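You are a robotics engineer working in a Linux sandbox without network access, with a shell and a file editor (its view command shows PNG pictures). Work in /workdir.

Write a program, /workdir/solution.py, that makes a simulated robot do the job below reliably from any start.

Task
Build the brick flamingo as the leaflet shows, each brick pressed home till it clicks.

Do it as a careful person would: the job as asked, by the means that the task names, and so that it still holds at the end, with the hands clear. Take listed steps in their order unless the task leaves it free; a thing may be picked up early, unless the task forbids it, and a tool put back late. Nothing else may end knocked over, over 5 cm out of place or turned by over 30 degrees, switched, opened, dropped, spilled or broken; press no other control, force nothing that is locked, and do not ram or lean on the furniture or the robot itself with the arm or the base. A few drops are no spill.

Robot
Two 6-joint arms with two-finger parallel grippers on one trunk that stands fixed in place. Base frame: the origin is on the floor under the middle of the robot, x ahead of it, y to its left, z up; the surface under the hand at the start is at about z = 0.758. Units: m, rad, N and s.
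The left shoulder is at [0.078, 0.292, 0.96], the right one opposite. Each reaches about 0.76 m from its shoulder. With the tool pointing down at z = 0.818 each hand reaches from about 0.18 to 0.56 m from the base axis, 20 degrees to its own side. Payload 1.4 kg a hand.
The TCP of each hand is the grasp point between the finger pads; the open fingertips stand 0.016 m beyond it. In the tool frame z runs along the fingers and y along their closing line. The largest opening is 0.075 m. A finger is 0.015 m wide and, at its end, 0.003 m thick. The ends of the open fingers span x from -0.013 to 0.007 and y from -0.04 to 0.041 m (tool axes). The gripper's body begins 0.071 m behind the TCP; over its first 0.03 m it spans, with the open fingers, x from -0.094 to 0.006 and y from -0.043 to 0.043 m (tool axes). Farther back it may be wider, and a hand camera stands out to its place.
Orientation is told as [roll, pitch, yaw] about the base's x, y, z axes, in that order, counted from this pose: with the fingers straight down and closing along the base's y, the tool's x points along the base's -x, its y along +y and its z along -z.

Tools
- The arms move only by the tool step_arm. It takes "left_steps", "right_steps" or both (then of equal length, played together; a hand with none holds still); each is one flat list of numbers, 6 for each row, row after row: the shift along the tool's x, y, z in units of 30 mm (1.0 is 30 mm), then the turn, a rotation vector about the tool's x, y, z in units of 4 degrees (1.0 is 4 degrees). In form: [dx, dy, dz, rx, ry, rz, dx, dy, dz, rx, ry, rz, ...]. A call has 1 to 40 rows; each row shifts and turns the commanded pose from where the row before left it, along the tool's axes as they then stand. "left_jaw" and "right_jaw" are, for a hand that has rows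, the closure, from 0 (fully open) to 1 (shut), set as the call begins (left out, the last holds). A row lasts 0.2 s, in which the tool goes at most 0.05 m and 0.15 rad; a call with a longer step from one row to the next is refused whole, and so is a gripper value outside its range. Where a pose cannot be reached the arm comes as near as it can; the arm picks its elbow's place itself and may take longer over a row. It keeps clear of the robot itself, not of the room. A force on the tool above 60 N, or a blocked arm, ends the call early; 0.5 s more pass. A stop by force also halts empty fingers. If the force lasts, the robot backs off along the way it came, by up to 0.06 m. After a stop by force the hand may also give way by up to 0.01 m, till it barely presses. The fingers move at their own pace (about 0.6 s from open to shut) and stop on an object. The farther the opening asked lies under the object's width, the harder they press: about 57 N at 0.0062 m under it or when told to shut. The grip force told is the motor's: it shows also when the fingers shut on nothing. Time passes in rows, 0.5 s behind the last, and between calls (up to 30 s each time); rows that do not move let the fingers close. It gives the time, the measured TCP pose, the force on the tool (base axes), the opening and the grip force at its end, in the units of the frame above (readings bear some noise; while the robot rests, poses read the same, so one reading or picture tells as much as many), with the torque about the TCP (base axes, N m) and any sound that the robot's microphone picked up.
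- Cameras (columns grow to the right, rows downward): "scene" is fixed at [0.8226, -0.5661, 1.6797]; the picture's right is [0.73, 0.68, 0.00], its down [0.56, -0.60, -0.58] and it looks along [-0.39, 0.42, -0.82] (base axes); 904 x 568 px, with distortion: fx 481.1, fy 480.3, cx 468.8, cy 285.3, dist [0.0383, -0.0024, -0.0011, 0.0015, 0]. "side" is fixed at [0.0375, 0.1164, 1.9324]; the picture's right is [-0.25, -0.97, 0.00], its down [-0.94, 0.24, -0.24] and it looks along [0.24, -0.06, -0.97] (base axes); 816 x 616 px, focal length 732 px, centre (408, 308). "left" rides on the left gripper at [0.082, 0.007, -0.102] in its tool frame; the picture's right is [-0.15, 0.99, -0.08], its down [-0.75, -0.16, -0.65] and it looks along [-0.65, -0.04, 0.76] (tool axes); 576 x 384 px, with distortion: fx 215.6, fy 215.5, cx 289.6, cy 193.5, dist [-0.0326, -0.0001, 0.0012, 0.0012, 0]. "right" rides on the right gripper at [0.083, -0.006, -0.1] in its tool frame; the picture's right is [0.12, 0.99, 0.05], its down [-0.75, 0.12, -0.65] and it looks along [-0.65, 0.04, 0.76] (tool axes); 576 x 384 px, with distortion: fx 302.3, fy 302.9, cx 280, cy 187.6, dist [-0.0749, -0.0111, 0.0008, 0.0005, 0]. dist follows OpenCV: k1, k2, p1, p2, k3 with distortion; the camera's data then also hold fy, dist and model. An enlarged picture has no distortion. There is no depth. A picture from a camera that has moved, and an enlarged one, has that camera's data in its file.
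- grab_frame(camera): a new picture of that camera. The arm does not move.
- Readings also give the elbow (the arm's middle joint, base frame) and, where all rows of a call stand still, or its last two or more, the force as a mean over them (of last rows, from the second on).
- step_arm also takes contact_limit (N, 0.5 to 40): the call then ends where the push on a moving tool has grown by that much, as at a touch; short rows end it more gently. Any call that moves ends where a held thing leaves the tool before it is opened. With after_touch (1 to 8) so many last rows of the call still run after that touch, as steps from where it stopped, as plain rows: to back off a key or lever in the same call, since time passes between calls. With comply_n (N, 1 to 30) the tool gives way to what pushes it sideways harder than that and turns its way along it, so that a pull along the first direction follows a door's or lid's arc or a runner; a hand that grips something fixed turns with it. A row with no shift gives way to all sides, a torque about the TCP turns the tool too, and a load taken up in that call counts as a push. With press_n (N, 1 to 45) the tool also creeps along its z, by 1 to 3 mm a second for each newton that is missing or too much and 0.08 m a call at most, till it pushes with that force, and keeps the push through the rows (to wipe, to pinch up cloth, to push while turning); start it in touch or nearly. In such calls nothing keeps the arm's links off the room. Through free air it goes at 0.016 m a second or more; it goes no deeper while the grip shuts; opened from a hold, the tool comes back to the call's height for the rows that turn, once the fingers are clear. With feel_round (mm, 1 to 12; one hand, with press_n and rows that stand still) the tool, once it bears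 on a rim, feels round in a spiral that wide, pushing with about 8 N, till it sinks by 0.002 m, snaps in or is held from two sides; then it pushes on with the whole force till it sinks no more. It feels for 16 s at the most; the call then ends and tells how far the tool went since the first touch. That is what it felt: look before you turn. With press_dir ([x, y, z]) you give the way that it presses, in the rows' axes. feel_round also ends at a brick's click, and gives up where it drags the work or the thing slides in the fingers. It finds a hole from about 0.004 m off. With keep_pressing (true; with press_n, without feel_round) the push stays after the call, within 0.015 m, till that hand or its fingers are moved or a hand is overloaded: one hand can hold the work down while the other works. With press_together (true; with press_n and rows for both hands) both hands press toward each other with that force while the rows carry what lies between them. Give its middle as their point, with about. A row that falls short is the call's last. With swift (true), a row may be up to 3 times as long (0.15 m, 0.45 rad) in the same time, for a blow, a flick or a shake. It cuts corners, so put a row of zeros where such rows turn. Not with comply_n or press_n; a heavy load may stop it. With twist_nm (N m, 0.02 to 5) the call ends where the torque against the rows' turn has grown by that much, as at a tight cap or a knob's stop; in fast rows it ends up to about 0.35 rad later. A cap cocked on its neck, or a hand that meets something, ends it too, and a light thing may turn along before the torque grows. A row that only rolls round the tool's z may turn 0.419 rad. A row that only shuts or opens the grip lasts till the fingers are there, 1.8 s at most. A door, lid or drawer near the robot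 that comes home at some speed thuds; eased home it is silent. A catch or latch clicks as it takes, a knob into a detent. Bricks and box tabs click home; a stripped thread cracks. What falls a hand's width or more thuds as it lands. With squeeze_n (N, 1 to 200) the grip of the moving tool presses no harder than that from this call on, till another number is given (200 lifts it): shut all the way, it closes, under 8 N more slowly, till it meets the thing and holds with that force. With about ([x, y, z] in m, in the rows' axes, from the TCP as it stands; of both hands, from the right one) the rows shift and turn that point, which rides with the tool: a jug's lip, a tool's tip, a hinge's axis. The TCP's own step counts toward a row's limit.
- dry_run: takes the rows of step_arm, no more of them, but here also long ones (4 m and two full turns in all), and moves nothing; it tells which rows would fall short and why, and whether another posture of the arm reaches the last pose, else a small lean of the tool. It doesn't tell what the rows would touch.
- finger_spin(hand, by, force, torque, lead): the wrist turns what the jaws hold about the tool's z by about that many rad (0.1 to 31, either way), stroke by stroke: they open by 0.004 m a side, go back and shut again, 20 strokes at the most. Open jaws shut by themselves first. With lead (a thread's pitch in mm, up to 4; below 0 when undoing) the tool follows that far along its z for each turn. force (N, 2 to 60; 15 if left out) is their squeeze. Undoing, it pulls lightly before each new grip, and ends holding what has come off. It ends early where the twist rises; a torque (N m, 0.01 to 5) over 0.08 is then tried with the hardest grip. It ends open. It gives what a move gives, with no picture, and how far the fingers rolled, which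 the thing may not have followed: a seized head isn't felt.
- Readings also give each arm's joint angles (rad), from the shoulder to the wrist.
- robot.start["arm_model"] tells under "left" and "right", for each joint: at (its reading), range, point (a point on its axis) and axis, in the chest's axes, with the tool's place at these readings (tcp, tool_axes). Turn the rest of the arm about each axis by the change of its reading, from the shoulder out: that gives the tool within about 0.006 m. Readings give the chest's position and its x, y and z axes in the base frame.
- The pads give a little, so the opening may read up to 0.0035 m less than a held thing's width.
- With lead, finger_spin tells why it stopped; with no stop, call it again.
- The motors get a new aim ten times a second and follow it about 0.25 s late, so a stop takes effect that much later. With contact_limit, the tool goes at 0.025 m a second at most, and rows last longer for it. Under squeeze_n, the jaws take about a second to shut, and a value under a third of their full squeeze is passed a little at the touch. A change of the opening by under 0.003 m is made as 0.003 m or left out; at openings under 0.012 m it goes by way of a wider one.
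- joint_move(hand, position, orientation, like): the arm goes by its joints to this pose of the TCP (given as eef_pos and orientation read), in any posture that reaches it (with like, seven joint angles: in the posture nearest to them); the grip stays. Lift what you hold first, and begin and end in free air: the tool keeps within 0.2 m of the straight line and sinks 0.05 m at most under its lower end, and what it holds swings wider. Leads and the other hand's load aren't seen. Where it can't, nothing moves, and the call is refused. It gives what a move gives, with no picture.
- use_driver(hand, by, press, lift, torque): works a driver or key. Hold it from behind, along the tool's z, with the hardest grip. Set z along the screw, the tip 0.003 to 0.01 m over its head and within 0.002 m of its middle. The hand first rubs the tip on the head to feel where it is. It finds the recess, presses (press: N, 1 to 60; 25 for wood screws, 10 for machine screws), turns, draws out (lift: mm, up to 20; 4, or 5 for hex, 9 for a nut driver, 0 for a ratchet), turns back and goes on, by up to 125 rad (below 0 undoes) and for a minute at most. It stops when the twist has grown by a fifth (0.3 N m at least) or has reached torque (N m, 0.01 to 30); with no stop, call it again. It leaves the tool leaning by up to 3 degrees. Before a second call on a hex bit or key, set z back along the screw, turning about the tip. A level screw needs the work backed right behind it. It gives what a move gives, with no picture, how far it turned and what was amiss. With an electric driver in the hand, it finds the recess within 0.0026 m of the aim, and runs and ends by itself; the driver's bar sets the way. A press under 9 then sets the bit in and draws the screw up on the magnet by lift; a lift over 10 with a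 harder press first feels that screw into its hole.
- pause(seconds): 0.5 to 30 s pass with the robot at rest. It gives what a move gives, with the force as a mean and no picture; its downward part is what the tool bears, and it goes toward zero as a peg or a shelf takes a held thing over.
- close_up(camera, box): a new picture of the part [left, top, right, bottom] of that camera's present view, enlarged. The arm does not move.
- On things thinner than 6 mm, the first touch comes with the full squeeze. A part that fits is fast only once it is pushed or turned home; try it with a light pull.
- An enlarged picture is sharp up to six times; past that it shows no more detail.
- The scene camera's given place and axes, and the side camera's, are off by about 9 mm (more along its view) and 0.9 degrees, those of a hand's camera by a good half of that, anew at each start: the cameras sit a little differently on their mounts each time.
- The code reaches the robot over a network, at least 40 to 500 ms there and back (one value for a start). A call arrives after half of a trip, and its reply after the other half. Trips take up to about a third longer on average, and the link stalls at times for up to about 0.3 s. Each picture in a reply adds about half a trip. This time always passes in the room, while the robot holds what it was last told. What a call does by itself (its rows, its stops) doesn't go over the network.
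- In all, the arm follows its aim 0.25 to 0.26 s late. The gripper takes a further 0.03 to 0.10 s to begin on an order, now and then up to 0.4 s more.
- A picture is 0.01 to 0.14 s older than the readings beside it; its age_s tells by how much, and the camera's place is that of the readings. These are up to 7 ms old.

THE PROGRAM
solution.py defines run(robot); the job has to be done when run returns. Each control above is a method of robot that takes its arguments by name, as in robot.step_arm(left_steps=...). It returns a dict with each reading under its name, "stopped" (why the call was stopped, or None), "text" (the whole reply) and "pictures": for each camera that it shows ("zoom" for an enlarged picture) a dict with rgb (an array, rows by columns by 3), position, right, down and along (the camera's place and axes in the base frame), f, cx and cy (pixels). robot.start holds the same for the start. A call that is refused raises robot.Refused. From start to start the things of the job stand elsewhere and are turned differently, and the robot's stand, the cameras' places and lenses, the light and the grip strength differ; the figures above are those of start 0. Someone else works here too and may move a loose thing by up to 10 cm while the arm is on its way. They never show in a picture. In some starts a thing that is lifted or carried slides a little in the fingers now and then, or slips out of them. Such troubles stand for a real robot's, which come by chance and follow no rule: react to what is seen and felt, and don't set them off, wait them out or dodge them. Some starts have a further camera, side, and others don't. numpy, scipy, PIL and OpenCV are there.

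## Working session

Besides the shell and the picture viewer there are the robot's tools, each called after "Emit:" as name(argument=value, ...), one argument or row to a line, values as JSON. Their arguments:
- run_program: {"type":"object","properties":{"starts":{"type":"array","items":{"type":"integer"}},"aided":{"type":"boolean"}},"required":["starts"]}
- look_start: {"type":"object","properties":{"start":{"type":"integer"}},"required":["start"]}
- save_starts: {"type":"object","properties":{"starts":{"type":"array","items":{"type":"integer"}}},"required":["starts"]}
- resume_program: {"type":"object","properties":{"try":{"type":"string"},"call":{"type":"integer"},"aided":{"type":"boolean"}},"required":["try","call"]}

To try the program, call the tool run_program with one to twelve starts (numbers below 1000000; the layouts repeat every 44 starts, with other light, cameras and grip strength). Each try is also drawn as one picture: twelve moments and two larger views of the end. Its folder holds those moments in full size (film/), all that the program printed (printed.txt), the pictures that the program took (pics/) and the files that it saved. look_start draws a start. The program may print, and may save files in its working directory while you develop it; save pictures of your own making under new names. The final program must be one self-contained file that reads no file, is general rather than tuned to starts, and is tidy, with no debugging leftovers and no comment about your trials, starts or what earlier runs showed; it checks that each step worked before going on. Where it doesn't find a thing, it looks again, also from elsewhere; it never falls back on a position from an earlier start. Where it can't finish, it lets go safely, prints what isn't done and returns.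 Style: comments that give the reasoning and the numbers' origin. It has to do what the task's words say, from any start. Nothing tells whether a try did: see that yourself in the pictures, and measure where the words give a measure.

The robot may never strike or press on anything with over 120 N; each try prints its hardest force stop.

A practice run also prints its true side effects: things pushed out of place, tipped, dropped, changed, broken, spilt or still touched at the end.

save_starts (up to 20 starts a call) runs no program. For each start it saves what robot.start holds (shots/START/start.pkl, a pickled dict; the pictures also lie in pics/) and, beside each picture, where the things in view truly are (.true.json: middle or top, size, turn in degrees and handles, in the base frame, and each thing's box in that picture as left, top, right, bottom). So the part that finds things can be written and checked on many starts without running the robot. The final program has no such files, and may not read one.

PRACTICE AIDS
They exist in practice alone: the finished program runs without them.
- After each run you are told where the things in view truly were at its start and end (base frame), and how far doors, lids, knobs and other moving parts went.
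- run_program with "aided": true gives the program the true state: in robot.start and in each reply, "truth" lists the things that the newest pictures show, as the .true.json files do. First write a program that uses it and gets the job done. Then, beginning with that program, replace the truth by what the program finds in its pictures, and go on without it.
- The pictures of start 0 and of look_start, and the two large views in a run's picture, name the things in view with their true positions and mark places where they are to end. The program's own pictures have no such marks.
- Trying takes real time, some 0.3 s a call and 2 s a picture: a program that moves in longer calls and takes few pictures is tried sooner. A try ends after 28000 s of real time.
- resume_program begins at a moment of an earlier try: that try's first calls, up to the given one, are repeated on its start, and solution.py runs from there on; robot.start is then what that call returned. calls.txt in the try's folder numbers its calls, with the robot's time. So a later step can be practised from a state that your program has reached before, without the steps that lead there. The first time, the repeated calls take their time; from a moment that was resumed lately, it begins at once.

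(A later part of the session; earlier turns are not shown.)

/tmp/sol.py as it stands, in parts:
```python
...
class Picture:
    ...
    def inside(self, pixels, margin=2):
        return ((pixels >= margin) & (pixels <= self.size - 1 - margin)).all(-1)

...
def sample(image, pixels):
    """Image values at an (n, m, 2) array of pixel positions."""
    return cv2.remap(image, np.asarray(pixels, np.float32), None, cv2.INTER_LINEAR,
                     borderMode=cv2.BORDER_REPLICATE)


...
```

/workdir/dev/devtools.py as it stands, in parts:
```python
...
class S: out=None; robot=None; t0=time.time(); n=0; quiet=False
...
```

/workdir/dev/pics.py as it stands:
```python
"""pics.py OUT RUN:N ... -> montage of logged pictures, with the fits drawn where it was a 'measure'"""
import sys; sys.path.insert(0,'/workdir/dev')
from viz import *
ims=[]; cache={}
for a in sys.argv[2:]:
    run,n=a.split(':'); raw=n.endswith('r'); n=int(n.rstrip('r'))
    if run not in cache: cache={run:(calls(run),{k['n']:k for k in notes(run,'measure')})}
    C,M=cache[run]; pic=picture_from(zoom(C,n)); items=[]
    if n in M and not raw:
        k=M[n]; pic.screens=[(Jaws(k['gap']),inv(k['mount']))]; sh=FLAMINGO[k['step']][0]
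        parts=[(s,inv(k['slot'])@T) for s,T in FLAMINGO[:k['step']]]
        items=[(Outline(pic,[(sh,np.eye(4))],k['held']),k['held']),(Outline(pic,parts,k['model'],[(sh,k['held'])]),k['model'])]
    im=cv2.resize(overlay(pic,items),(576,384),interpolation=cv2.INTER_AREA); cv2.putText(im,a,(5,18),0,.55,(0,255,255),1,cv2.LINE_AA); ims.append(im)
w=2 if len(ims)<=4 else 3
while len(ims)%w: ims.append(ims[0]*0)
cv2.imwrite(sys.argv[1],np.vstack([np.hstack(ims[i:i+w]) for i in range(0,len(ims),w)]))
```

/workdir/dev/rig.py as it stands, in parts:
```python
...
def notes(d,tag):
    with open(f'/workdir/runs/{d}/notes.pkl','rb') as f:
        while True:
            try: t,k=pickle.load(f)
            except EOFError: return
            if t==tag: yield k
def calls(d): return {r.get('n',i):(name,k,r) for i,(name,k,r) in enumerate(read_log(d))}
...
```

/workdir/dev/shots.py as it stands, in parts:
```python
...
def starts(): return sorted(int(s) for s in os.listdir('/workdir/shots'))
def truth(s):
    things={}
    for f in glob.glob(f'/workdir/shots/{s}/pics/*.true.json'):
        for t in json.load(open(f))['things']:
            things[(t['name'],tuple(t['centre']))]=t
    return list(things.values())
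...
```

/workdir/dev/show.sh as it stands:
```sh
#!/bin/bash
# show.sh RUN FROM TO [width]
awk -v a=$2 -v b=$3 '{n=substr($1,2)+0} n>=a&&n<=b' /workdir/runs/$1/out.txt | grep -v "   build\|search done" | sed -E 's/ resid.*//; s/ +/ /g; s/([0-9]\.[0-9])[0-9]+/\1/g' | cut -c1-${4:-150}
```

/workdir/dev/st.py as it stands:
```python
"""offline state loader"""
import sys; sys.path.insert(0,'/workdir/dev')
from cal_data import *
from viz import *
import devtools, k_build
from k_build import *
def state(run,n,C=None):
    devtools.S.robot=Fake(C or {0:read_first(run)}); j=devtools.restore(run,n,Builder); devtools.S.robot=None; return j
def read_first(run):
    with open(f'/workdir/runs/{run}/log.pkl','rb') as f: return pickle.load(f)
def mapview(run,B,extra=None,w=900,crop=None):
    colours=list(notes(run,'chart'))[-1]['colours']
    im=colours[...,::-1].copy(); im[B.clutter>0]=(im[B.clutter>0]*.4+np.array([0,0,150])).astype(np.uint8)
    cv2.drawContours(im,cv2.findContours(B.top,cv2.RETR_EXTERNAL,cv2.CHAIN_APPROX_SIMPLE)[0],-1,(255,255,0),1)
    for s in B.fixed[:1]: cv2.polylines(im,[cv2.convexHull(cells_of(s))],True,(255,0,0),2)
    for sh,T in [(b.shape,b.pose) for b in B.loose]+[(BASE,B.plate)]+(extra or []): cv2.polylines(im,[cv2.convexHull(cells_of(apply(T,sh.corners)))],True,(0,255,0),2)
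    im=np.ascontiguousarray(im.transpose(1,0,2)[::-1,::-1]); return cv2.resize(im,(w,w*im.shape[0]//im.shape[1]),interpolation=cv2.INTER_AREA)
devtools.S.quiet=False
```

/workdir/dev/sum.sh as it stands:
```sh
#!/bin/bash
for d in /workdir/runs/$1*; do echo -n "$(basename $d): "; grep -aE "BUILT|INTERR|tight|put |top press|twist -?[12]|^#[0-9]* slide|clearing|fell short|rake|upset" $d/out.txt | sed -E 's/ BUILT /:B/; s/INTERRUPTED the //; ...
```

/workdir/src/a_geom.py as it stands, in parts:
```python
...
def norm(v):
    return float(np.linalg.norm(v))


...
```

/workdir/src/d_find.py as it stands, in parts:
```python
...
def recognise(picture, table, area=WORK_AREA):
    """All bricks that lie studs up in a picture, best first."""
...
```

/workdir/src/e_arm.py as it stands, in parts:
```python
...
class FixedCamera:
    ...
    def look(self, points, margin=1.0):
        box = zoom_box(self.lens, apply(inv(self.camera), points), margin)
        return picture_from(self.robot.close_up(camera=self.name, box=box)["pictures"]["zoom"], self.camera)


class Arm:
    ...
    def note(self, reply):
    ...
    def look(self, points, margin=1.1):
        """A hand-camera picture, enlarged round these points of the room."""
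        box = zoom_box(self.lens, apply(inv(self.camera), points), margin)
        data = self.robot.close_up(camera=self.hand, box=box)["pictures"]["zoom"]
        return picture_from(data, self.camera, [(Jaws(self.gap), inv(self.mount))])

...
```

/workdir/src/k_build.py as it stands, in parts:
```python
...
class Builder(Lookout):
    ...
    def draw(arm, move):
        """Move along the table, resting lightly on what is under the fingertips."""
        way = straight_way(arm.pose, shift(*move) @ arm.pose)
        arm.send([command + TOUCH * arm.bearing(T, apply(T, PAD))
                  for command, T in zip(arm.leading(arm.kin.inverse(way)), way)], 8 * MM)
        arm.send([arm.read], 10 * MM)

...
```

```bash
cd /workdir && dev/show.sh 028_start47 735 860 170 | grep -v "^#[0-9]* -- state"; python3 - <<'EOF'
import sys; sys.path.insert(0,'/workdir/dev')
from rig import *
C=calls('028_start47')
for n in range(748,758):
    nm,k,r=C[n]
    if nm!='close_up':
        h='left' if 'left_steps' in k else 'right'
        print(n,nm,{a:(len(b)//6 if isinstance(b,list) else b) for a,b in k.items()},r.get('time_s'),r.get('heard'),r[h+'_eef_pos'],r[h+'_orientation'],r[h+'_wrist_force'],r['stopped'])
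EOF
```

```text
#735 measure 0.7 0.8 off [-0.4 0.5 3.4 0.2 -0.8 -0.2] slip [-0.0 0.0 -0.0] place [-0.0 -0.0 0.0 0.0] F 4.1
#736 press 40 
#737 measure 0.7 0.8 off [-0.4 0.4 3.5 0.2 -0.9 -0.2] slip [0.0 0.0 0.0] place [0.1 -0.2 -0.3 -0.0] F 1.8
#738 press 40 
#739 measure 0.7 0.8 off [-0.5 0.5 3.4 0.0 -0.9 -0.2] slip [-0.0 -0.0 0.0] place [0.1 0.1 0.2 -0.0] F 6.1
#740 press 40 
#741 measure 0.8 0.8 off [-0.4 0.5 3.4 0.1 -0.9 -0.3] slip [0.0 -0.0 -0.0] place [-0.4 -0.3 -0.0 0.0] F 5.7
#742 press 47 
#743 measure 0.7 0.8 off [-0.5 0.5 3.5 0.1 -0.9 -0.4] slip [-0.0 0.0 -0.0] place [0.2 0.3 -0.1 -0.0] F 6.1
#745 measure 0.7 0.8 off [-1.0 1.3 29 0.2 -0.8 -0.3] slip [-0.0 0.3 0.0] place [-1.5 -0.7 -0.6 0.2] F -3.7
#747 measure 0.7 0.8 off [-1.4 0.3 9.3 0.5 -0.1 -0.1] slip [0.0 -0.0 0.0] place [1.6 0.3 0.4 -0.2] F 0.1
#747 hover 0 miss 1.6 [-1.0 -0.4 4.2 -0.1 -0.3 -0.1]
#749 measure 0.7 0.8 off [-0.2 0.2 8.4 0.3 -0.0 0.0] slip [-0.0 -0.0 0.0] place [0.0 0.2 0.2 -0.0] F 0.6
#749 hover 1 miss 0.5 [0.2 -0.4 4.1 -0.3 -0.2 0.0]
#750 landed
#751 measure 0.7 0.8 off [0.3 -0.2 2.8 -0.3 -0.1 0.0] slip [-0.0 0.0 0.0] place [-0.2 -0.0 -0.1 0.0] F 2.9
#752 press 12 click
#753 measure 0.8 0.8 off [0.3 -0.1 -0.2 -0.3 -0.3 -0.2] slip [0.0 -0.0 0.0] place [-0.0 0.1 -0.0 0.0] F 1.8
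#755 HEARD pop
#756 BUILT 15
#758 firm up False 14 15
#760 tight path 35.4
#762 seating 0 (0.8 0.8 0.8 0.8 0.2 0.2 0.2) 0.8
#767 top settled 1 left 13 10 [2.8 1.5 3.4 -0.3 0.1 0.1]
#768 top press 26 0 [3.4 1.8 5.1 -0.6 0.1 0.3]
#771 seating 0 (0 0 0 0 0 0 0) 0.3
#771 INTERRUPTED the white slope has not stayed on its studs
#773 INTERRUPTED the top of the red slope is out of reach
#777 seating 0.7 (0.1 0.1 0.0 0.0 -0.0 -0.0 -0.0) 0.4
#777 INTERRUPTED the pink 2x2 plate has not stayed on its studs
#781 firm up True 14 15
#785 seating 0 (0.8 0.8 0.8 0.8 0.2 0.2 0.3) 0.8
#790 top settled 1 left 12.9 10 [-0.5 -0.5 -1.5 0.2 -0.0 -0.1]
#791 top press 26 0 [0.2 1.4 4.2 -0.2 -0.1 -0.2]
#794 seating 0 (0 0 0 0 0 0 0) 0.3
#794 INTERRUPTED the white slope has not stayed on its studs
#798 seating 0 (0 0 0 0 0 0 0) 0.3
#798 INTERRUPTED the red slope has not stayed on its studs
#802 seating 2.1 (0.1 0.1 0.1 0.1 -0.0 -0.0 -0.0) 0.4
#802 INTERRUPTED the pink 2x2 plate has not stayed on its studs
#806 firm up True 14 15
#810 seating 0 (0.8 0.8 0.8 0.8 0.2 0.2 0.2) 0.8
#815 top settled 1 left 12.8 10 [0.1 0.7 -0.4 -0.2 0.2 -0.0]
#816 top press 40 0 [1.4 -1.6 2.4 0.3 0.8 -0.1]
#819 seating 0 (0 0 0 0 0 0 0) 0.3
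#819 INTERRUPTED the white slope has not stayed on its studs
#823 seating 0 (0 0 0 0 0 0 0) 0.1
#823 INTERRUPTED the red slope has not stayed on its studs
#827 seating 0 (0.1 0.1 0.1 0.1 -0.0 -0.0 0.0) 0.4
#827 INTERRUPTED the pink 2x2 plate has not stayed on its studs
#831 firm up True 14 15
#835 seating 0 (0.8 0.8 0.8 0.8 0.3 0.2 0.2) 0.9
#840 top settled 1 left 5.5 0 [1.0 1.5 3.8 -0.4 0.3 0.1]
#841 top press 40 0 [2.9 1.4 5.9 -0.1 1.1 0.0]
#844 seating 0 (0 0 0 0 0 0 0) 0.3
#844 INTERRUPTED the white slope has not stayed on its studs
#848 seating 0 (0 0 0 0 0 0 0) 0.5
#848 INTERRUPTED the red slope has not stayed on its studs
#852 seating 0 (0.0 0.0 0.0 0.0 -0.0 -0.0 -0.0) 0.4
#852 INTERRUPTED the pink 2x2 plate has not stayed on its studs
748 step_arm {'left_steps': 23} 1342.8 None [0.4354, 0.1458, 0.9419] [0.021, -0.131, -0.632] [-0.7, -0.5, 0.6] None
750 step_arm {'left_steps': 4} 1344.9 None [0.4349, 0.1459, 0.9362] [0.019, -0.119, -0.632] [-3.2, 1.9, 2.9] None
752 step_arm {'left_steps': 13} 1348.7 click [0.4351, 0.1458, 0.9331] [0.018, -0.119, -0.637] [-3.6, 2.0, 1.8] None
754 step_arm {'left_steps': 1} 1350.1 None [0.4351, 0.1458, 0.9332] [0.018, -0.119, -0.637] [-1.6, 1.3, 2.7] None
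755 step_arm {'left_jaw': 0.4053333333333333, 'left_steps': 2} 1351.3 pop [0.4352, 0.146, 0.9332] [0.019, -0.119, -0.635] [-0.8, 1.2, 1.3] None
756 step_arm {'left_steps': 6} 1353.2 None [0.4368, 0.1477, 0.9643] [0.019, -0.117, -0.632] [-6.9, 2.4, -1.9] None
757 step_arm {'left_steps': 15} 1356.8 None [0.2274, 0.4429, 1.0251] [0.012, -0.162, 0.703] [3.1, 1.2, 3.0] None
```

```bash
cd /workdir && python3 dev/pics.py /tmp/a.png 028_start47:753 028_start47:760 028_start47:762 028_start47:771 028_start47:777 028_start47:798; cat dev/viz.py | head -40; cat dev/cal_data.py | head -40
```

```text
from rig import *
from f_calib import *
from montage import montage
NAMES={'light blue base plate':'BASE','light green two-by-two building plate':'GREEN_PLATE','orange round brick':'ORANGE_ROUND','pink two-by-six brick':'PINK_6','pink two-by-four brick':'PINK_4','pink two-by-three brick':'PINK_3','pink round brick':'PINK_ROUND','pink two-by-two building plate':'PINK_PLATE','white two-by-two sloped brick':'WHITE_SLOPE','red two-by-two sloped brick':'RED_SLOPE','black two-by-two sloped brick':'BLACK_SLOPE','white one-by-two brick':'WHITE_1'}
import b_shapes
def true_pose(t):
    sh=getattr(b_shapes,NAMES[t['name']]); y=t['yaw']*DEG
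    if sh.name=='white 1x2 brick': y+=np.pi/2
    return sh,shift(t['centre'][0],t['centre'][1],(t['centre'][2]+sum(t['foot_top_z']))/3-(sh.height+.0042)/2)@turn(EZ*y)
def overlay(pic,items,k=2,crop=None):
    im=cv2.resize(pic.rgb[...,::-1].astype(np.uint8),None,fx=k,fy=k,interpolation=cv2.INTER_CUBIC)
    cols=[(0,255,0),(0,255,255),(255,255,0),(0,0,255)]
    allp=[]
    for i,(o,p) in enumerate(items):
        px=o.draw(p)[0] if len(o) else np.zeros((0,2)); allp.append(px)
        for u in (px+.5)*k-.5: cv2.circle(im,(int(u[0]*16),int(u[1]*16)),10,cols[i%4],-1,cv2.LINE_AA,4)
    if crop and len(allp[0]):
        c=(allp[0].min(0)+allp[0].max(0))/2*k; w=np.ptp(allp[0],axis=0).max()*k*1.25
        im=cv2.resize(cv2.getRectSubPix(im,(int(w),int(w)),(float(c[0]),float(c[1]))),(crop,crop),interpolation=cv2.INTER_AREA)
    return im
def undistorted(p,k=1):
    K=np.array([[p['f'],0,p['cx']-.5],[0,p.get('fy',p['f']),p['cy']-.5],[0,0,1]]); N=K.copy(); N[1,1]=N[0,0]
    N[:2,:2]*=k; N[:2,2]=(N[:2,2]+.5)*k-.5; h,w=p['rgb'].shape[:2]
    m=cv2.initUndistortRectifyMap(K,np.array(p.get('dist',[0.]*5),float),None,N,(w*k,h*k),cv2.CV_32FC1)
    return dict(p,rgb=cv2.remap(np.asarray(p['rgb']),*m,cv2.INTER_CUBIC),f=p['f']*k,cx=p['cx']*k,cy=p['cy']*k)
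import sys; sys.path.insert(0,'/workdir/dev')
from rig import *
import devtools, json, os
devtools.S.quiet=True
from k_build import *
from viz import true_pose
class Fake:
    def __init__(s,C): s.C=C; s.start=C[0][2]
    def close_up(s,**k): return {'pictures':{'zoom':zoom(s.C,s.n)}}
def truth(start):
    out={}
    import glob
    for f in glob.glob(f'/workdir/shots/{start}/pics/*.true.json'):
        d=json.load(open(f)); d=d if isinstance(d,list) else d['things']
        for t in d:
            sh,T=true_pose(t); out[tuple(T[:3,3].round(3))]=(sh,T)
    return list(out.values())
if __name__=='__main__':
  for run in sys.argv[1:]:
    C=calls(run); R=Fake(C); arms={h:Arm(R,h) for h in('left','right')}; tr=truth(run.split('start')[1])
    pl=[T for s,T in tr if s is BASE][0]; got=set(); data=[]
    for n in sorted(C)[1:150]:
        name,k,r=C[n]; R.n=n
        if name!='close_up' and 'left_orientation' not in r: continue
        if name!='close_up':
            for a in arms.values(): a.note(r)
            if k.get('left_jaw',0)>.9 or k.get('right_jaw',0)>.9: break
        elif k['camera'] in arms:
            a=arms[k['camera']]
            if a.hand not in got:
                if a.find_fingers(): got.add(a.hand)
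                continue
            pic=a.look(np.zeros((1,3)))
            if pic.f<1.5*a.lens['f']: continue
            f=recognise_build(pic,pl[2,3],FLAMINGO[:1],pl)
            if f and pic.inside(pic.project(apply(f.pose,BASE.corners)),-5).all(): data.append((a.hand,a.read,BASE.name,f.pose,pl,n))
            for s in recognise(pic,pl[2,3]):
                c=[(norm((T-s.pose)[:3,3]),T) for sh,T in tr if sh is s.shape]
                if c and min(c,key=lambda c:c[0])[0]<.05: data.append((a.hand,a.read,s.shape.name,s.fit.pose,min(c,key=lambda c:c[0])[1],n))
    print(run,len(data),sum(d[2]==BASE.name for d in data))
```

View /tmp/a.png

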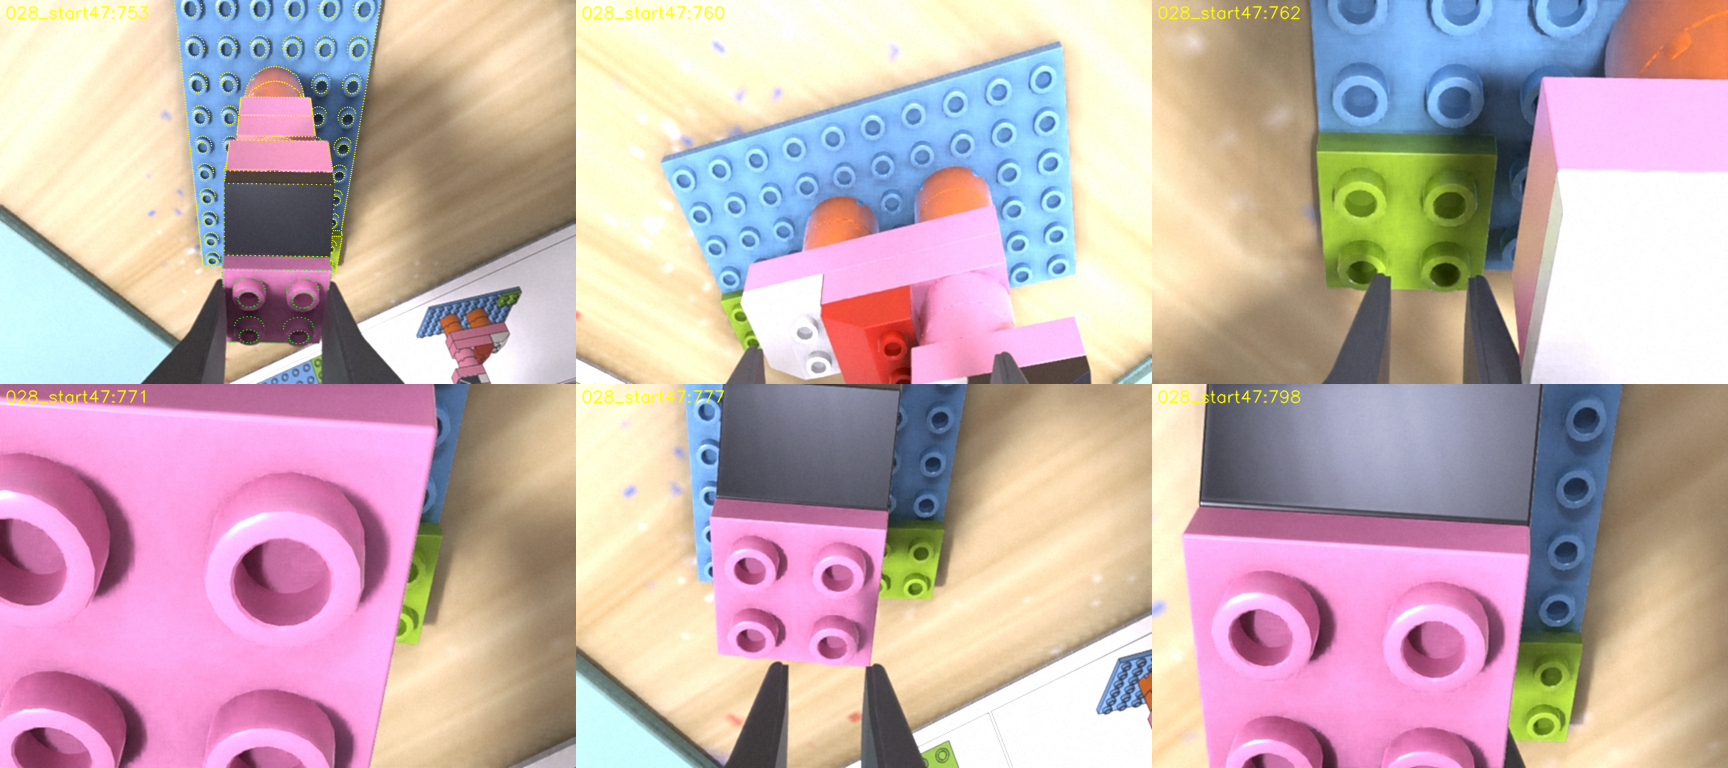

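```bash
cd /workdir && dev/show.sh 028_start38 378 452 150 | grep -v "^#[0-9]* -- state"
```

```text
#379 settled [-0.1 0.8 -0.1]
#382 hold 0.9 [0.2 -0.1 0.4 -0.2 0.3 -0.0] 30.8
#382 deliver [inf 0.3] inf
#384 attach right pink 2x4 brick [0.7 0.8 -0.4 -0.4 0.0 0.9] lean 0.4
#386 hold 0.8 [-0.1 0.1 0.2 0.2 0.1 0.1] 30.8
#387 measure 0.8 0.8 off [-10 -0.0 32 -0.0 0.2 -0.1] slip [-0.0 0.0 -0.0] place [0.6 0.3 -0.4 0.2] F 1.9
#389 measure 0.8 0.8 off [-11 3.5 5.6 0.9 0.9 -0.4] slip [-0.0 -0.0 0.0] place [0.1 0.0 0.1 0.0] F -1.4
#389 hover 0 miss 12.4 [-12 3.7 4.1 1.0 1.0 -0.4]
#391 measure 0.8 0.8 off [0.3 -1.1 9.5 -0.3 -0.2 -0.1] slip [0.0 0.0 0.0] place [0.7 -0.0 -0.2 -0.0] F -0.6
#391 hover 1 miss 0.9 [-0.8 0.0 4.1 0.1 0.1 -0.1]
#393 measure 0.8 0.9 off [0.3 -1.7 6.6 -0.4 -0.2 -0.2] slip [-0.0 -0.0 0.0] place [0.0 0.4 0.5 0.1] F 0.8
#393 hover 2 miss 1.5 [-0.3 -1.3 4.2 -0.1 -0.1 -0.2]
#395 measure 0.8 0.8 off [0.2 0.7 8.4 -0.3 -0.2 0.2] slip [-0.0 -0.0 0.0] place [-0.3 -0.8 -0.1 -0.1] F -0.3
#395 hover 3 miss 1.9 [-0.7 1.6 4.2 0.0 0.0 0.2]
#397 measure 0.8 0.8 off [0.3 -0.4 6.0 -0.2 -0.6 -0.1] slip [-0.0 -0.0 0.0] place [1.2 0.6 -0.5 0.2] F -1.4
#397 hover 4 miss 0.4 [-0.2 -0.2 4.2 -0.0 -0.5 -0.1]
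#398 landed
#399 measure 0.8 0.9 off [-0.0 -0.0 3.4 0.1 -0.0 -0.2] slip [0.0 0.0 0.0] place [0.7 -0.4 0.2 0.0] F 1
#400 press 12 
#401 measure 0.9 0.8 off [-0.0 -0.1 3.1 -0.0 -0.0 -0.2] slip [0.0 0.0 0.0] place [0.0 0.1 -0.1 -0.0] F 0.6
#402 let go, caught: the right arm stopped: stopped in row 15 (right hand): the force on the tool passed its limit at 60 N (the readings are from afte
#408 seating 0 (0.8 0.7 0.5 0.3 0.1 0.1 0.1) 0.8
#409 top settled 8 right -0.3 10 [1.0 -0.3 -0.4 -0.0 -0.1 0.0]
#410 top press 26 0 [1.0 -0.1 3.2 -0.1 0.4 0.2]
#413 seating 0 (0.8 0.7 0.6 0.6 0.1 0.1 0.2) 0.8
#417 top settled 8 right -0.2 10 [-0.0 0.3 0.1 0.0 0.0 0.0]
#418 top press 40 0 [-0.6 0.6 2.2 0.0 -0.4 0.0]
#421 seating 0 (0.8 0.7 0.6 0.6 0.1 0.1 0.1) 0.8
#422 top settled 8 right 0.1 10 [0.6 -0.4 0.6 0.0 0.0 -0.0]
#423 top press 40 0 [0.7 -0.6 2.4 0.0 0.1 -0.0]
#426 seating 0 (0.8 0.7 0.5 0.2 0.1 0.1 0.2) 0.8
#429 top settled 8 right 0.0 10 [-0.3 1.1 -0.1 0.0 0.1 -0.0]
#430 top press 40 0 [1.2 0.7 6.2 -0.3 0.5 0.1]
#433 seating 0 (0.8 0.7 0.6 0.6 0.1 0.1 0.2) 0.8
#434 top settled 8 right -0.2 10 [0.3 -0.3 -0.5 0.0 0.0 0.2]
#435 top press 47 0 [0.8 -0.4 2.9 0.1 0.1 0.2]
#437 seating 0 (0.8 0.7 0.5 0.2 0.1 0.1 0.2) 0.8
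#437 BUILT 8
#437 plan (1.4)
#437 pick right pink round brick [542 -168 757] lean [10] twist 0 pad [0.0 0.0 14] [0.2 1.0 -0.5 -0.6 -0.0 -0.2]
#439 again pink round brick 0.6 True [-1.2 -1.6 1.8] 0.9 ((pink round brick 94)) 94.2
#441 down 0.7 [-0.1 2.4 -2.2] [-1.1 -1.7 5.4]
#445 settled [-1.5 -1.0 -1.3]
#448 hold 0.8 [-0.0 2.5 2.4 0.2 0.0 0.4] 30.8
#448 deliver [14 2.2 inf inf] inf
#450 attach right pink round brick [0.6 0.7 -0.3 -0.5 0.1 0.9] lean 9.8
#452 hold 0.7 [0.0 -0.0 0.0 0.0 -0.0 -0.0] 30.8
```

```bash
cd /workdir && for s in 15 24 48 69; do echo == $s; grep -A30 "BUILT 15" runs/028_start$s/out.txt | grep -v "state\|build" | cut -c1-130; done | head -70
```

```text
== 15
#746 BUILT 15
#748 firm up False 15 15
#754    seating 0 (0.958 0.936 0.851 0.656 0.583 0.594 0.572) 0.864
#759    top settled 1 left 1.15 10 [-0.82 -0.06 2.38 -0.08 -0.00 0.08]
#760    top press 26 0 [0.01 0.60 2.92 -0.28 0.21 0.13]
#765    seating 0 (0 0 0 0 0 0 0) 0.9
#765 INTERRUPTED the white slope has not stayed on its studs
#767 INTERRUPTED the top of the red slope is out of reach
#771    seating 0 (1.03 0.937 0.604 0.337 0.376 0.334 0.349) 0.913
#775    top settled 15 right 0.646 10 [0.36 -0.26 0.67 0.12 -0.00 -0.05]
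#776    top press 26 0 [-0.12 -0.37 2.86 0.45 0.13 -0.22]
#779 firm up True 15 15
== 24
#722 BUILT 15
#724 firm up False 15 15
#728    seating 0 (0.87 0.593 0.264 0.119 0.18 0.236 0.254) 0.876
#729    top settled 1 right 4.96 30 [1.33 0.26 -0.27 0.08 0.04 0.21]
#730    top press 26 0 [2.09 -0.10 1.94 0.02 -0.02 0.31]
#733    seating 0 (0 0 0 0 0 0 0) 0.896
#733 INTERRUPTED the white slope has not stayed on its studs
#737    seating 0 (0 0 0 0 0 0 0) 0.904
#737 INTERRUPTED the red slope has not stayed on its studs
#741    seating 0 (0.935 0.856 0.522 0.45 0.459 0.457 0.445) 0.942
#742    top settled 15 right 0.607 10 [0.65 -0.28 -0.11 -0.07 0.03 -0.37]
#743    top press 26 0 [0.37 -1.19 4.84 0.23 0.14 -0.49]
#746 firm up True 15 15
== 48
#711 BUILT 15
#713 firm up False 15 15
#717    seating 0 (0.929 0.908 0.895 0.896 0.891 0.282 0.344) 0.892
#719    top settled 1 left -0.32 0 [0.47 -1.01 0.92 0.21 0.09 -0.06]
#720    top press 26 0 [0.07 -0.71 3.09 0.44 0.10 0.00]
#723    seating 0 (0.78 0.68 0.314 0.184 0.19 0.17 0.129) 0.837
#724    top settled 7 left -0.496 0 [-0.40 -1.19 0.57 0.09 -0.06 0.01]
#725    top press 26 0 [-0.42 -0.39 2.48 -0.15 0.10 0.01]
#728    seating 0 (0 0 0 0 0 0 0) 0.847
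#728 INTERRUPTED the red slope has not stayed on its studs
#732    seating 0 (0.878 0.724 0.488 0.39 0.304 0.327 0.312) 0.809
#734    top settled 15 left -0.0123 10 [0.69 -0.33 -0.84 0.01 0.06 -0.06]
#735    top press 26 0 [-0.36 -0.16 0.17 -0.01 -0.05 -0.17]
#738 firm up True 15 15
== 69
#671 BUILT 15
#673 firm up False 15 15
#677    seating 0 (0.921 0.91 0.869 0.831 0.931 0.934 0.45) 0.888
#681    top settled 1 right 0.795 10 [0.87 -0.58 -0.73 0.01 0.06 0.11]
#682    top press 26 0 [-1.88 2.06 2.43 -0.03 -0.46 0.57]
#685    seating 0 (0 0 0 0 0 0 0) 0.804
#685 INTERRUPTED the white slope has not stayed on its studs
#689    seating 0 (0 0 0 0 0 0 0) 0.864
#689 INTERRUPTED the red slope has not stayed on its studs
#693    seating 0 (0.969 0.92 0.918 0.894 0.25 0.251 0.314) 0.907
#696    top settled 15 right -0.0592 10 [0.00 -0.78 -0.07 0.09 -0.05 0.48]
#697    top press 26 0 [1.00 -0.94 3.34 -0.30 0.10 0.60]
#700 firm up True 15 15
```

```bash
cd /workdir && grep "slide\|slid \|facing\|plan\|BUILT\|INTERR\|tight\|attach" runs/028_start76/out.txt | cut -c1-150 | awk 'NR<14 || NR>60'; python3 - <<'EOF'
import sys; sys.path.insert(0,'/workdir/dev')
from st import *
run='028_start76'; j=state(run,None); cv2.imwrite('/tmp/a.png',mapview(run,j.bench,w=1200))
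EOF
```

```text
#61    tight path 20.6
#108 facing [4.09 1.14 0.72 1.15 0.98 3.08 2.77 2.37 1.88 4.30 1.88 3.46 3.89 inf 3.91]
#108 facing [0.34 1.00 1.04 1.08 1.19 1.84 2.42 2.49 2.49 3.66 3.86 4.96 4.04 inf 4.22]
#108    slide plan 0.53 [0.00 60 0.00] 0.507 26.8 0
#108 slide [0.00 60 0.00] left 1.81 [-8.00 -8.00 14] 0
#123    slid to [539 115 765] -98.9
#123 facing [0.30 0.50 0.56 0.52 0.66 0.74 0.93 1.04 1.52 1.55 1.79 3.32 3.15 inf 3.87]
#123 facing [2.27 0.48 0.46 0.55 0.48 1.32 1.22 0.84 0.87 1.55 0.97 3.00 2.27 inf 2.44]
#123    slide plan 0.507 [0.00 0.00 0.00] 0.507 17 0
#123 plan (3.11)
#134 attach left green 2x2 plate [-0.48 1.14 -0.74 -0.74 0.10 0.30] lean 20.2
#154 BUILT 1
#154    slide plan 0.508 [0.00 0.00 0.00] 0.508 17.7 0
#481    tight path 24.8
#500    slide plan 0.511 [0.00 0.00 0.00] 0.511 21.6 0
#500 plan (3.91)
#502    tight path 40.1
#513 attach left red slope [-0.16 1.07 -0.85 -0.22 -0.35 1.56] lean 19.9
#527 BUILT 10
#527    slide plan 0.512 [0.00 0.00 0.00] 0.512 21.7 0
#527 plan (6.36)
#527    tight path 24.5
#546    slide plan 0.512 [0.00 0.00 0.00] 0.512 21.7 0
#546 plan (1.74)
#548    tight path 30.3
#560 attach left pink round brick [-0.16 0.92 -0.67 -0.29 -0.17 1.83] lean 10.1
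#576 BUILT 11
#576    slide plan 0.512 [0.00 0.00 0.00] 0.512 21.6 0
#576 plan (8.23)
#576    tight path 23.8
#594    slide plan 0.512 [0.00 0.00 0.00] 0.512 21.6 0
#594 plan (4.03)
#596    tight path 26.9
#609 attach left pink 2x3 brick [-0.28 0.79 -0.57 -0.58 0.04 0.12] lean 20.4
#649 BUILT 12
#649    slide plan 0.513 [0.00 0.00 0.00] 0.513 23 0
#649 plan (3.64)
#663 attach left white 1x2 brick [-0.32 0.83 -0.73 -0.44 0.07 0.15] lean 19.9
#707 BUILT 13
#707    slide plan 0.513 [0.00 0.00 0.00] 0.513 22.6 0
#707 plan (inf)
#707    tight path 21.7
```

View /tmp/a.png

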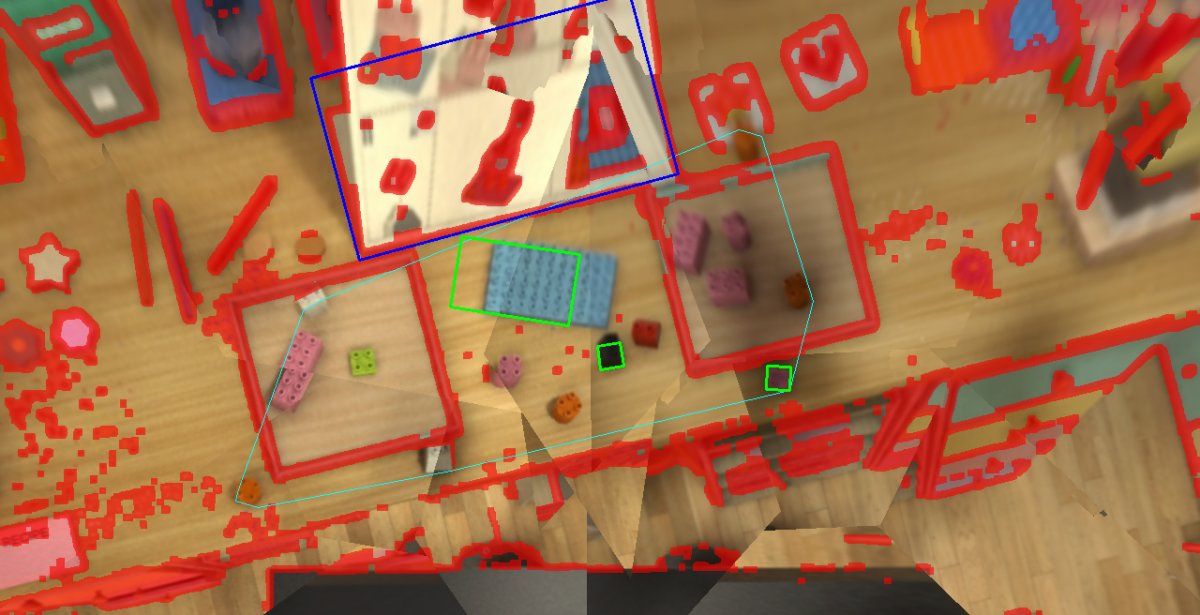

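```bash
cd /workdir && dev/sum.sh 028 | grep "start69\|start19\|start28\|start15\|start48\|start52" | sed 's/[0-9]*:B\([0-9]*\)|/B\1 /g' | cut -c1-700; awk -F'[# ]' '$2>=380 && $2<=412' runs/028_start69/out.txt | grep -v state | cut -c1-150; awk -F'[# ]' '$2>=100 && $2<=450' runs/028_start19/out.txt | grep -v state | cut -c1-150 | tail -22
```

```text
028_start15: B1 B2 B3 B4 278 put|299 model has moved|303 model has moved|B5 338 put|B6 B7 B8 B9 B10 B11 B12 B13 676 put|B14 B15 760    top press 26 0|765 white slope has not stayed on its studs|767 top of the red slope is out of reach|776    top press 26 0
028_start19: B1 B2 B3 B4 B5 B6 623 right arm stopped: stopped in row 5 (right hand): the held thing left |625 twist 14|639 put|647 white slope is no longer there|B7 B8 B9 774 put|B10 B11 843 put|B12 B13 907 black slope is no longer there|B14 1003:B15
028_start28: B1 B2 B3 B4 254 put|B5 B6 B7 393 slide|B8 446 pink round brick has moved|452 pink round brick is no longer there|467 model has moved|B9 B10 551 put|B11 B12 628 put|B13 B14 762:B15
028_start48: B1 B2 B3 203 put|B4 240 rake left orange round brick|262 put|B5 B6 B7 B8 391 put|B9 440 put|B10 481 pink round brick is no longer there|496 put|B11 B12 B13 B14 B15 720    top press 26 0|725    top press 26 0|728 red slope has not stayed on its studs|735    top press 26 0
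028_start52: 133 clearing|146 put|152 clearing|163 put|169 slide|B1 B2 B3 B4 B5 314 twist 15|325 put|B6 B7 B8 B9 485 put|B10 B11 576 put|B12 B13 668 put|B14 726:B15
028_start69: B1 B2 166 orange round brick is no longer there|B3 B4 B5 B6 B7 387 model has moved|391 model has moved|395 model has moved|399 model has moved|403 model has moved|407 model has moved|411 model has moved|415 model has moved|419 model has moved|423 model has moved|427 model has moved|431 model has moved|435 model has moved|439 model has moved|443 model has moved|447 model has moved|B8 B9 B10 B11 B12 B13 B14 B15 682    top press 26 0|685 white slope has not stayed on its studs|689 red slope has not stayed on its studs|697    top press 26 0
#382    settled [1.35 0.22 0.64]
#385    hold 0.881 [-0.41 -0.06 -0.24 -0.26 0.23 0.58] 30.8
#385 deliver [inf 0.31] inf
#387    build ((0.381 0.377) (0.446 0.379) (0.5 0.405) (0.53 0.478))
#387 INTERRUPTED the model has moved
#389    hold 0.786 [0.16 -0.08 -0.25 -0.20 -0.41 -0.01] 30.8
#389 deliver [0.36 inf] inf
#391    build ((0.604 0.645) (0.889 0.96))
#391 INTERRUPTED the model has moved
#393    hold 0.767 [0.07 0.08 -0.09 0.15 -0.05 -0.02] 30.8
#393 deliver [inf 0.32] inf
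#395    build ((0.49 0.392) (0.528 0.461) (0.379 0.378) (0.438 0.363))
#395 INTERRUPTED the model has moved
#397    hold 0.766 [-0.07 -0.06 0.14 -0.05 -0.01 -0.04] 30.8
#397 deliver [0.36 inf] inf
#399    build ((0.632 0.671) (0.903 0.968))
#399 INTERRUPTED the model has moved
#401    hold 0.743 [-0.04 -0.05 -0.00 -0.08 0.00 -0.10] 30.8
#401 deliver [inf 0.32] inf
#403    build ((0.491 0.392) (0.529 0.456) (0.376 0.372) (0.444 0.375))
#403 INTERRUPTED the model has moved
#405    hold 0.781 [0.06 -0.02 -0.04 0.02 0.03 -0.01] 30.6
#405 deliver [0.36 inf] inf
#407    build ((0.625 0.656) (0.898 0.957))
#407 INTERRUPTED the model has moved
#409    hold 0.778 [-0.08 0.06 0.01 0.06 0.03 0.09] 30.6
#409 deliver [inf 0.32] inf
#411    build ((0.376 0.382) (0.434 0.362) (0.483 0.385) (0.527 0.478))
#411 INTERRUPTED the model has moved
#104    new white slope [701 328 754] -176 0
#106    new green 2x2 plate [420 364 760] -60.9 0
#108    new pink 2x6 brick [431 424 761] -155 0
#112    new orange round brick [276 440 756] -75.9 0
#114    new pink round brick [459 540 758] -110 0
#435 search done, missing (black slope)
#435 facing [0.17 0.18 0.20 0.18 0.21 0.98 0.36 0.25 0.28 0.42 0.34 0.55 0.73 0.91 0.82]
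#435 facing [0.39 0.20 0.17 0.20 0.18 0.21 0.41 0.23 0.24 0.41 0.27 0.94 0.47 0.59 0.59]
#435 search done, missing ()
#435 plan (0.813)
#435 pick left green 2x2 plate [420 364 760] lean [0.00] twist 0 pad [0.00 0.00 9.50] [0.08 0.64 0.26 -0.90 -0.00 -1.14]
#437    again green 2x2 plate 0.794 True [1.64 -2.19 1.44] 0.65 ((green 2x2 plate 146)) 146
#439    down 0.898 [-0.74 -0.64 -0.62] [-0.57 0.13 2.60]
#440    settled [0.28 -0.23 -0.08]
#443    hold 0.973 [-0.57 0.11 -0.29 -0.06 0.77 -0.17] 30.6
#443 deliver [inf inf 0.37 0.38] inf
#445    build ((0.918 1.09))
#445 attach left green 2x2 plate [-0.70 1.04 -0.50 -0.55 -0.01 -0.73] lean 0.775
#447    hold 1.02 [-0.08 0.03 0.08 0.02 0.06 0.12] 30.6
#448    measure 1.06 0.951 off [1.84 1.41 30 -0.26 0.70 0.24] slip [0.03 -0.01 -0.01] place [-0.76 -0.50 1.14 -0.20] F -0.4
#450    measure 1.03 0.938 off [-1.05 0.70 14 -0.19 0.68 0.08] slip [-0.00 -0.00 0.00] place [0.97 -0.17 -0.32 -0.13] F 2
#450    hover 0 miss 4.64 [-3.99 -2.34 4.15 -1.04 1.61 0.05] resid [6.53 -11 -16 12 3.92 4.97]
```

```bash
cd /workdir && dev/show.sh 028_start19 611 668 190 | grep -v state
```

```text
#611 BUILT 6
#611 plan (2.1)
#611 pick right white slope [293 163 757] lean [10] twist 0 pad [-3.0 0.0 14] [1.0 1.1 -0.7 -0.3 -0.1 -1.9]
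#615 again white slope 0.9 True [2.1 0.8 0.2] 0.3 ((white slope 129)) 129
#617 down 0.9 [1.2 0.1 -0.5] [-1.0 0.6 3.6]
#621 settled [-1.4 -1.9 -2.4]
#623 INTERRUPTED the right arm stopped: stopped in row 5 (right hand): the held thing left the tool; the commanded pose is now the measured one
#625 plan (13.6)
#625 pick left white slope [701 328 754] lean [38] twist 14 pad [-3.0 0.0 16] [0.0 1.3 -0.9 -1.0 -0.1 -0.2]
#630 again white slope 0.8 True [2.6 -3.8 1.8] 1.0 ((white slope 152)) 152
#632 down 1.0 [-2.3 0.0 0.0] [0.8 -1.0 2.4]
#636 settled [-1.0 0.4 -1.2]
#639 hold 1.0 [-3.3 0.5 0.1 1.6 0.5 0.5] 31.1
#639 deliver [inf] 6.1
#639 put left white slope [282 48 756] 60
#641 hold 0.9 [-0.4 -0.0 -0.1 -0.2 0.8 -0.1] 31.1
#642 landed [-0.1 2.4 0.2 0.5 0.0 0.0]
#645 plan (1.0)
#645 pick left white slope [280 49 757] lean [0.0] twist 0 pad [-3.0 0.0 13] [-0.7 0.4 0.5 -1.0 0.0 1.7]
#647 again white slope 0.5 False [-0.4 0.9 -0.7] 0.8 ((black slope 155)) 155
#647 new black slope [279 50 756] 60.6 0
#647 INTERRUPTED the white slope is no longer there
#661 new white slope [292 161 755] 129 0
#661 plan (5.0)
#661 pick right white slope [292 161 755] lean [10] twist 0 pad [-3.0 0.0 14] [1.0 1.1 -0.7 -0.3 -0.1 -1.9]
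#665 again white slope 0.9 True [1.3 0.8 1.8] 0.3 ((white slope 132)) 132
#667 down 0.9 [0.7 0.4 -0.6] [-1.9 -0.3 3.6]
```

```bash
cd /workdir && python3 dev/pics.py /tmp/a.png 028_start69:387 028_start69:391 028_start19:104 028_start19:630 028_start19:639 028_start19:647; python3 - <<'EOF'
import re,glob,numpy as np
best=[];second=[]
for f in glob.glob('/workdir/runs/02[78]*/out.txt'):
    for l in open(f):
        if ' build (' in l:
            v=sorted([tuple(map(float,x)) for x in re.findall(r'\(([-\d.e]+) ([-\d.e]+)\)',l)],key=sum)
            if v:
                best.append(v[-1])
                if min(v[-1])<0.62: print(f[14:26],l.strip()[:120])
            else: best.append((0,0))
best=np.array(best); print(len(best),(best[:,0]==0).sum(),np.percentile(best[best[:,0]>0],[5,10,25,50],axis=0))
EOF
```

```text
027_start20/ #894    build ((0.202 0.0973) (0.225 0.136) (0.233 0.0912) (0.265 0.133) (0.201 0.131) (0.229 0.142) (0.334 0.25) (0.4 0
028_start69/ #285    build ((0.152 0.145) (0.137 0.0515) (0.259 0.253) (0.247 0.209) (0.095 0.0215) (0.104 0.0465) (0.209 0.155) (0.2
028_start69/ #387    build ((0.381 0.377) (0.446 0.379) (0.5 0.405) (0.53 0.478))
028_start69/ #395    build ((0.49 0.392) (0.528 0.461) (0.379 0.378) (0.438 0.363))
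028_start69/ #403    build ((0.491 0.392) (0.529 0.456) (0.376 0.372) (0.444 0.375))
028_start69/ #411    build ((0.376 0.382) (0.434 0.362) (0.483 0.385) (0.527 0.478))
028_start69/ #419    build ((0.492 0.394) (0.528 0.467) (0.385 0.381) (0.444 0.359))
028_start69/ #427    build ((0.371 0.372) (0.439 0.367) (0.484 0.381) (0.53 0.473))
028_start69/ #435    build ((0.486 0.387) (0.533 0.476) (0.373 0.372) (0.441 0.366))
028_start69/ #443    build ((0.486 0.387) (0.528 0.472) (0.373 0.367) (0.432 0.359))
028_start70/ #182    build ((0.049 0.186) (0.0337 0.274) (0.0402 0.151) (0.0852 0.196) (0.0704 0.129) (0.0673 0.264) (0.0138 0.1) (0.
028_start70/ #185    build ((0.187 0.801) (0.133 0.558) (0.156 0.653) (0.144 0.635) (0.122 0.399) (0.205 0.706) (0.0746 0.016) (0.125
028_start70/ #208    build ((0.199 0.327) (0.103 0.216) (0.301 0.446) (0.372 0.488) (0.171 0.302) (0.503 0.735) (0.206 0.348) (0.137 
028_start15/ #299    build ((0.558 0.436) (0.577 0.556) (0.43 0.467) (0.462 0.405))
028_start28/ #25    build ((0.392 0.728))
028_start28/ #305    build ((0.173 -0.000973) (0.151 -0.0184) (0.107 0.0128) (0.115 0.0167) (0.128 -0.0212) (0.114 -0.0171) (0.107 -0
028_start28/ #306    build ((0.209 0.31) (0.175 0.263) (0.0645 -0.0198) (0.0342 -0.0658) (0.0666 0.0275) (0.0578 -0.0113) (0.0541 -0.
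027_start8/o #162    build ((0.188 0.399) (0.132 0.187) (0.187 0.397) (0.189 0.234) (0.249 0.619) (0.189 0.233))
027_start8/o #191    build ((0.149 0.661) (0.178 0.528) (0.123 0.214) (0.085 0.218) (0.106 0.119) (0.112 0.14) (0.205 0.648) (0.0967 
027_start8/o #192    build ((0.0515 0.174) (0.191 0.615) (0.171 0.602) (0.102 0.205) (0.0533 0.181) (0.201 0.641) (0.164 0.651) (0.09
027_start8/o #201    build ((0.238 0.17) (0.188 0.0705) (0.154 0.0306) (0.143 0.147) (0.169 0.0999) (0.204 0.241) (0.154 0.0988) (0.1
028_start76/ #660    build ((0.327 0.248) (0.311 0.21) (0.159 0.196) (0.103 0.136) (0.0764 0.131) (0.0999 0.152) (0.072 0.143) (0.13 
028_start76/ #661    build ((0.0474 0.111) (0.0723 0.102) (0.101 0.105) (0.0888 0.142) (0.226 0.243) (0.198 0.248) (0.198 0.296) (0.0
778 51 [[0.7588 0.7672]
 [0.799  0.817 ]
 [0.8465 0.9055]
 [0.897  1.02  ]]
```

View /tmp/a.png

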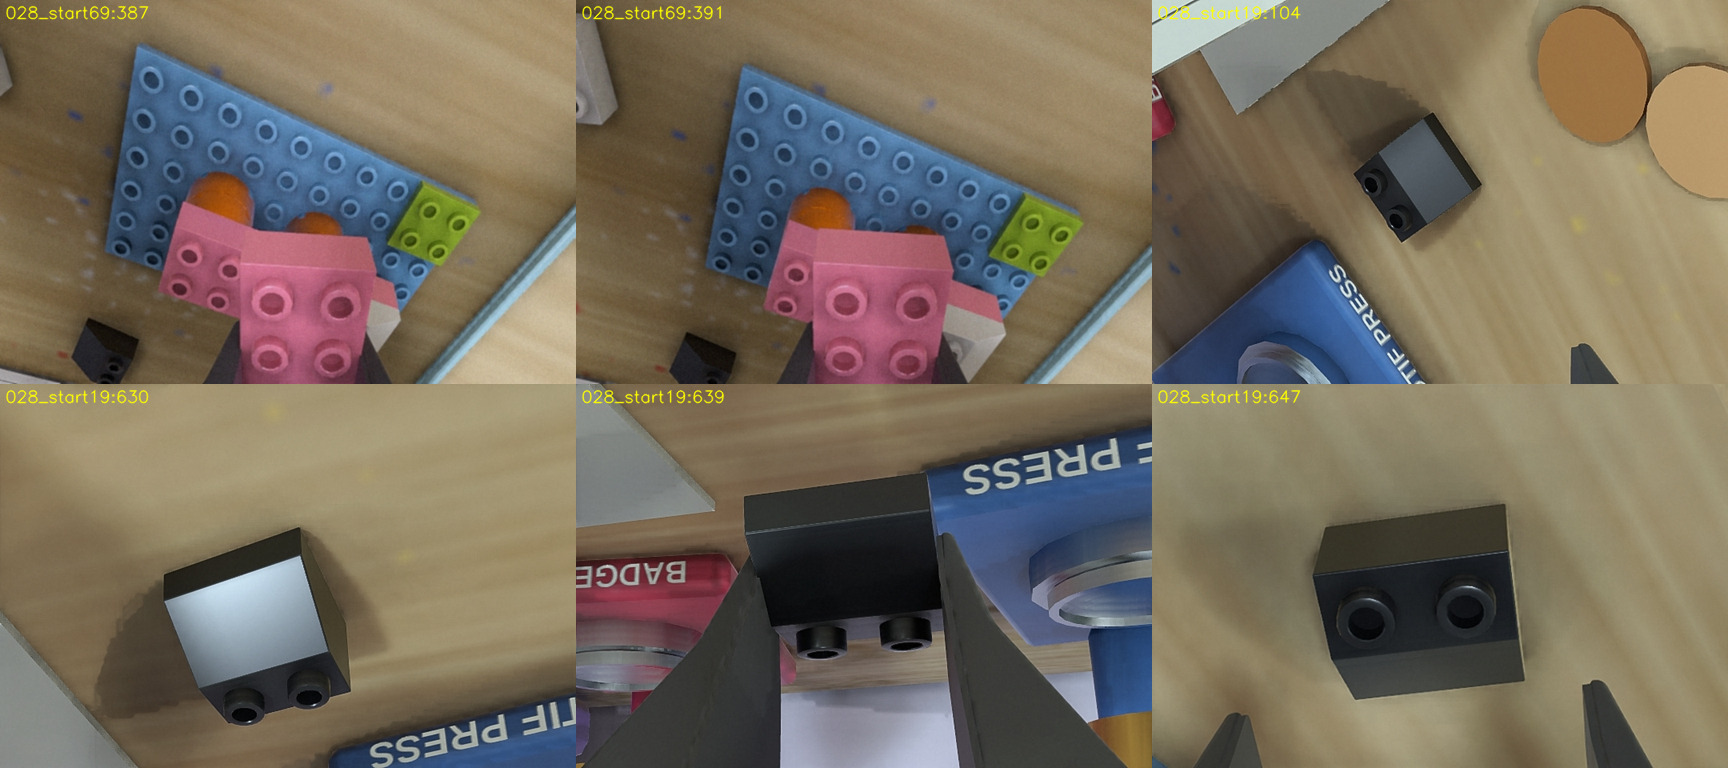

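```bash
cd /workdir && cat > dev/colour_data.py <<'EOF'
import sys,re,glob,pickle; sys.path.insert(0,'/workdir/dev')
from st import *
import d_find, shots
devtools.S.quiet=True
lay={}
for s in shots.starts(): lay.setdefault(s%44,s)
d_find.kind_of=lambda form,o,p: form
data=[]
for d in sorted(sum((glob.glob(f'/workdir/runs/{a}*') for a in sys.argv[1:]),[])):
    run=d.split('/')[-1]; C=calls(run); tr=truth(lay[int(run.split('start')[1])%44]); txt=open(d+'/out.txt').read()
    ns=sorted({int(n) for n in re.findall(r'#(\d+) +(?:again|new) ',txt)})
    states=[k['n'] for k in notes(run,'state')]; j=state(run,states[1],C); arms={a.hand:a for a in j.arms}
    for n in ns:
        name,k,r=C[n]
        if name!='close_up' or k['camera'] not in arms: continue
        a=arms[k['camera']]; m=n-1
        while C[m][0]=='close_up': m-=1
        a.note(C[m][2]); a.robot.n=n; pic=a.look(np.zeros((1,3)))
        for s in recognise(pic,j.bench.table):
            c=[(norm((T-s.pose)[:2,3]),sh.name) for sh,T in tr if sh.build==s.shape.build]
            if c and min(c)[0]<.02:
                o=s.fit.outline; px=o.draw(s.fit.pose)[0]; rim=px[~o.on_stud]
                if not pic.inside(rim).all(): continue
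                data.append(dict(run=run,n=n,name=min(c)[1],inner=sample(pic.rgb,[rim+t*(rim.mean(0)-rim) for t in (.1,.2,.35)]).reshape(-1,3),
                    outer=sample(pic.rgb,[rim+t*(rim.mean(0)-rim) for t in (-.3,-.6)]).reshape(-1,3),studs=sample(pic.rgb,[px[o.on_stud]]).reshape(-1,3)))
    print(run,len(data),flush=True)
pickle.dump(data,open('/tmp/colours.pkl','wb'))
EOF
time python3 dev/colour_data.py 027 028 | tail -2
```

```text
028_start70 837
028_start76 877
real	1m41.545s
user	1m26.175s
sys	0m2.679s
```

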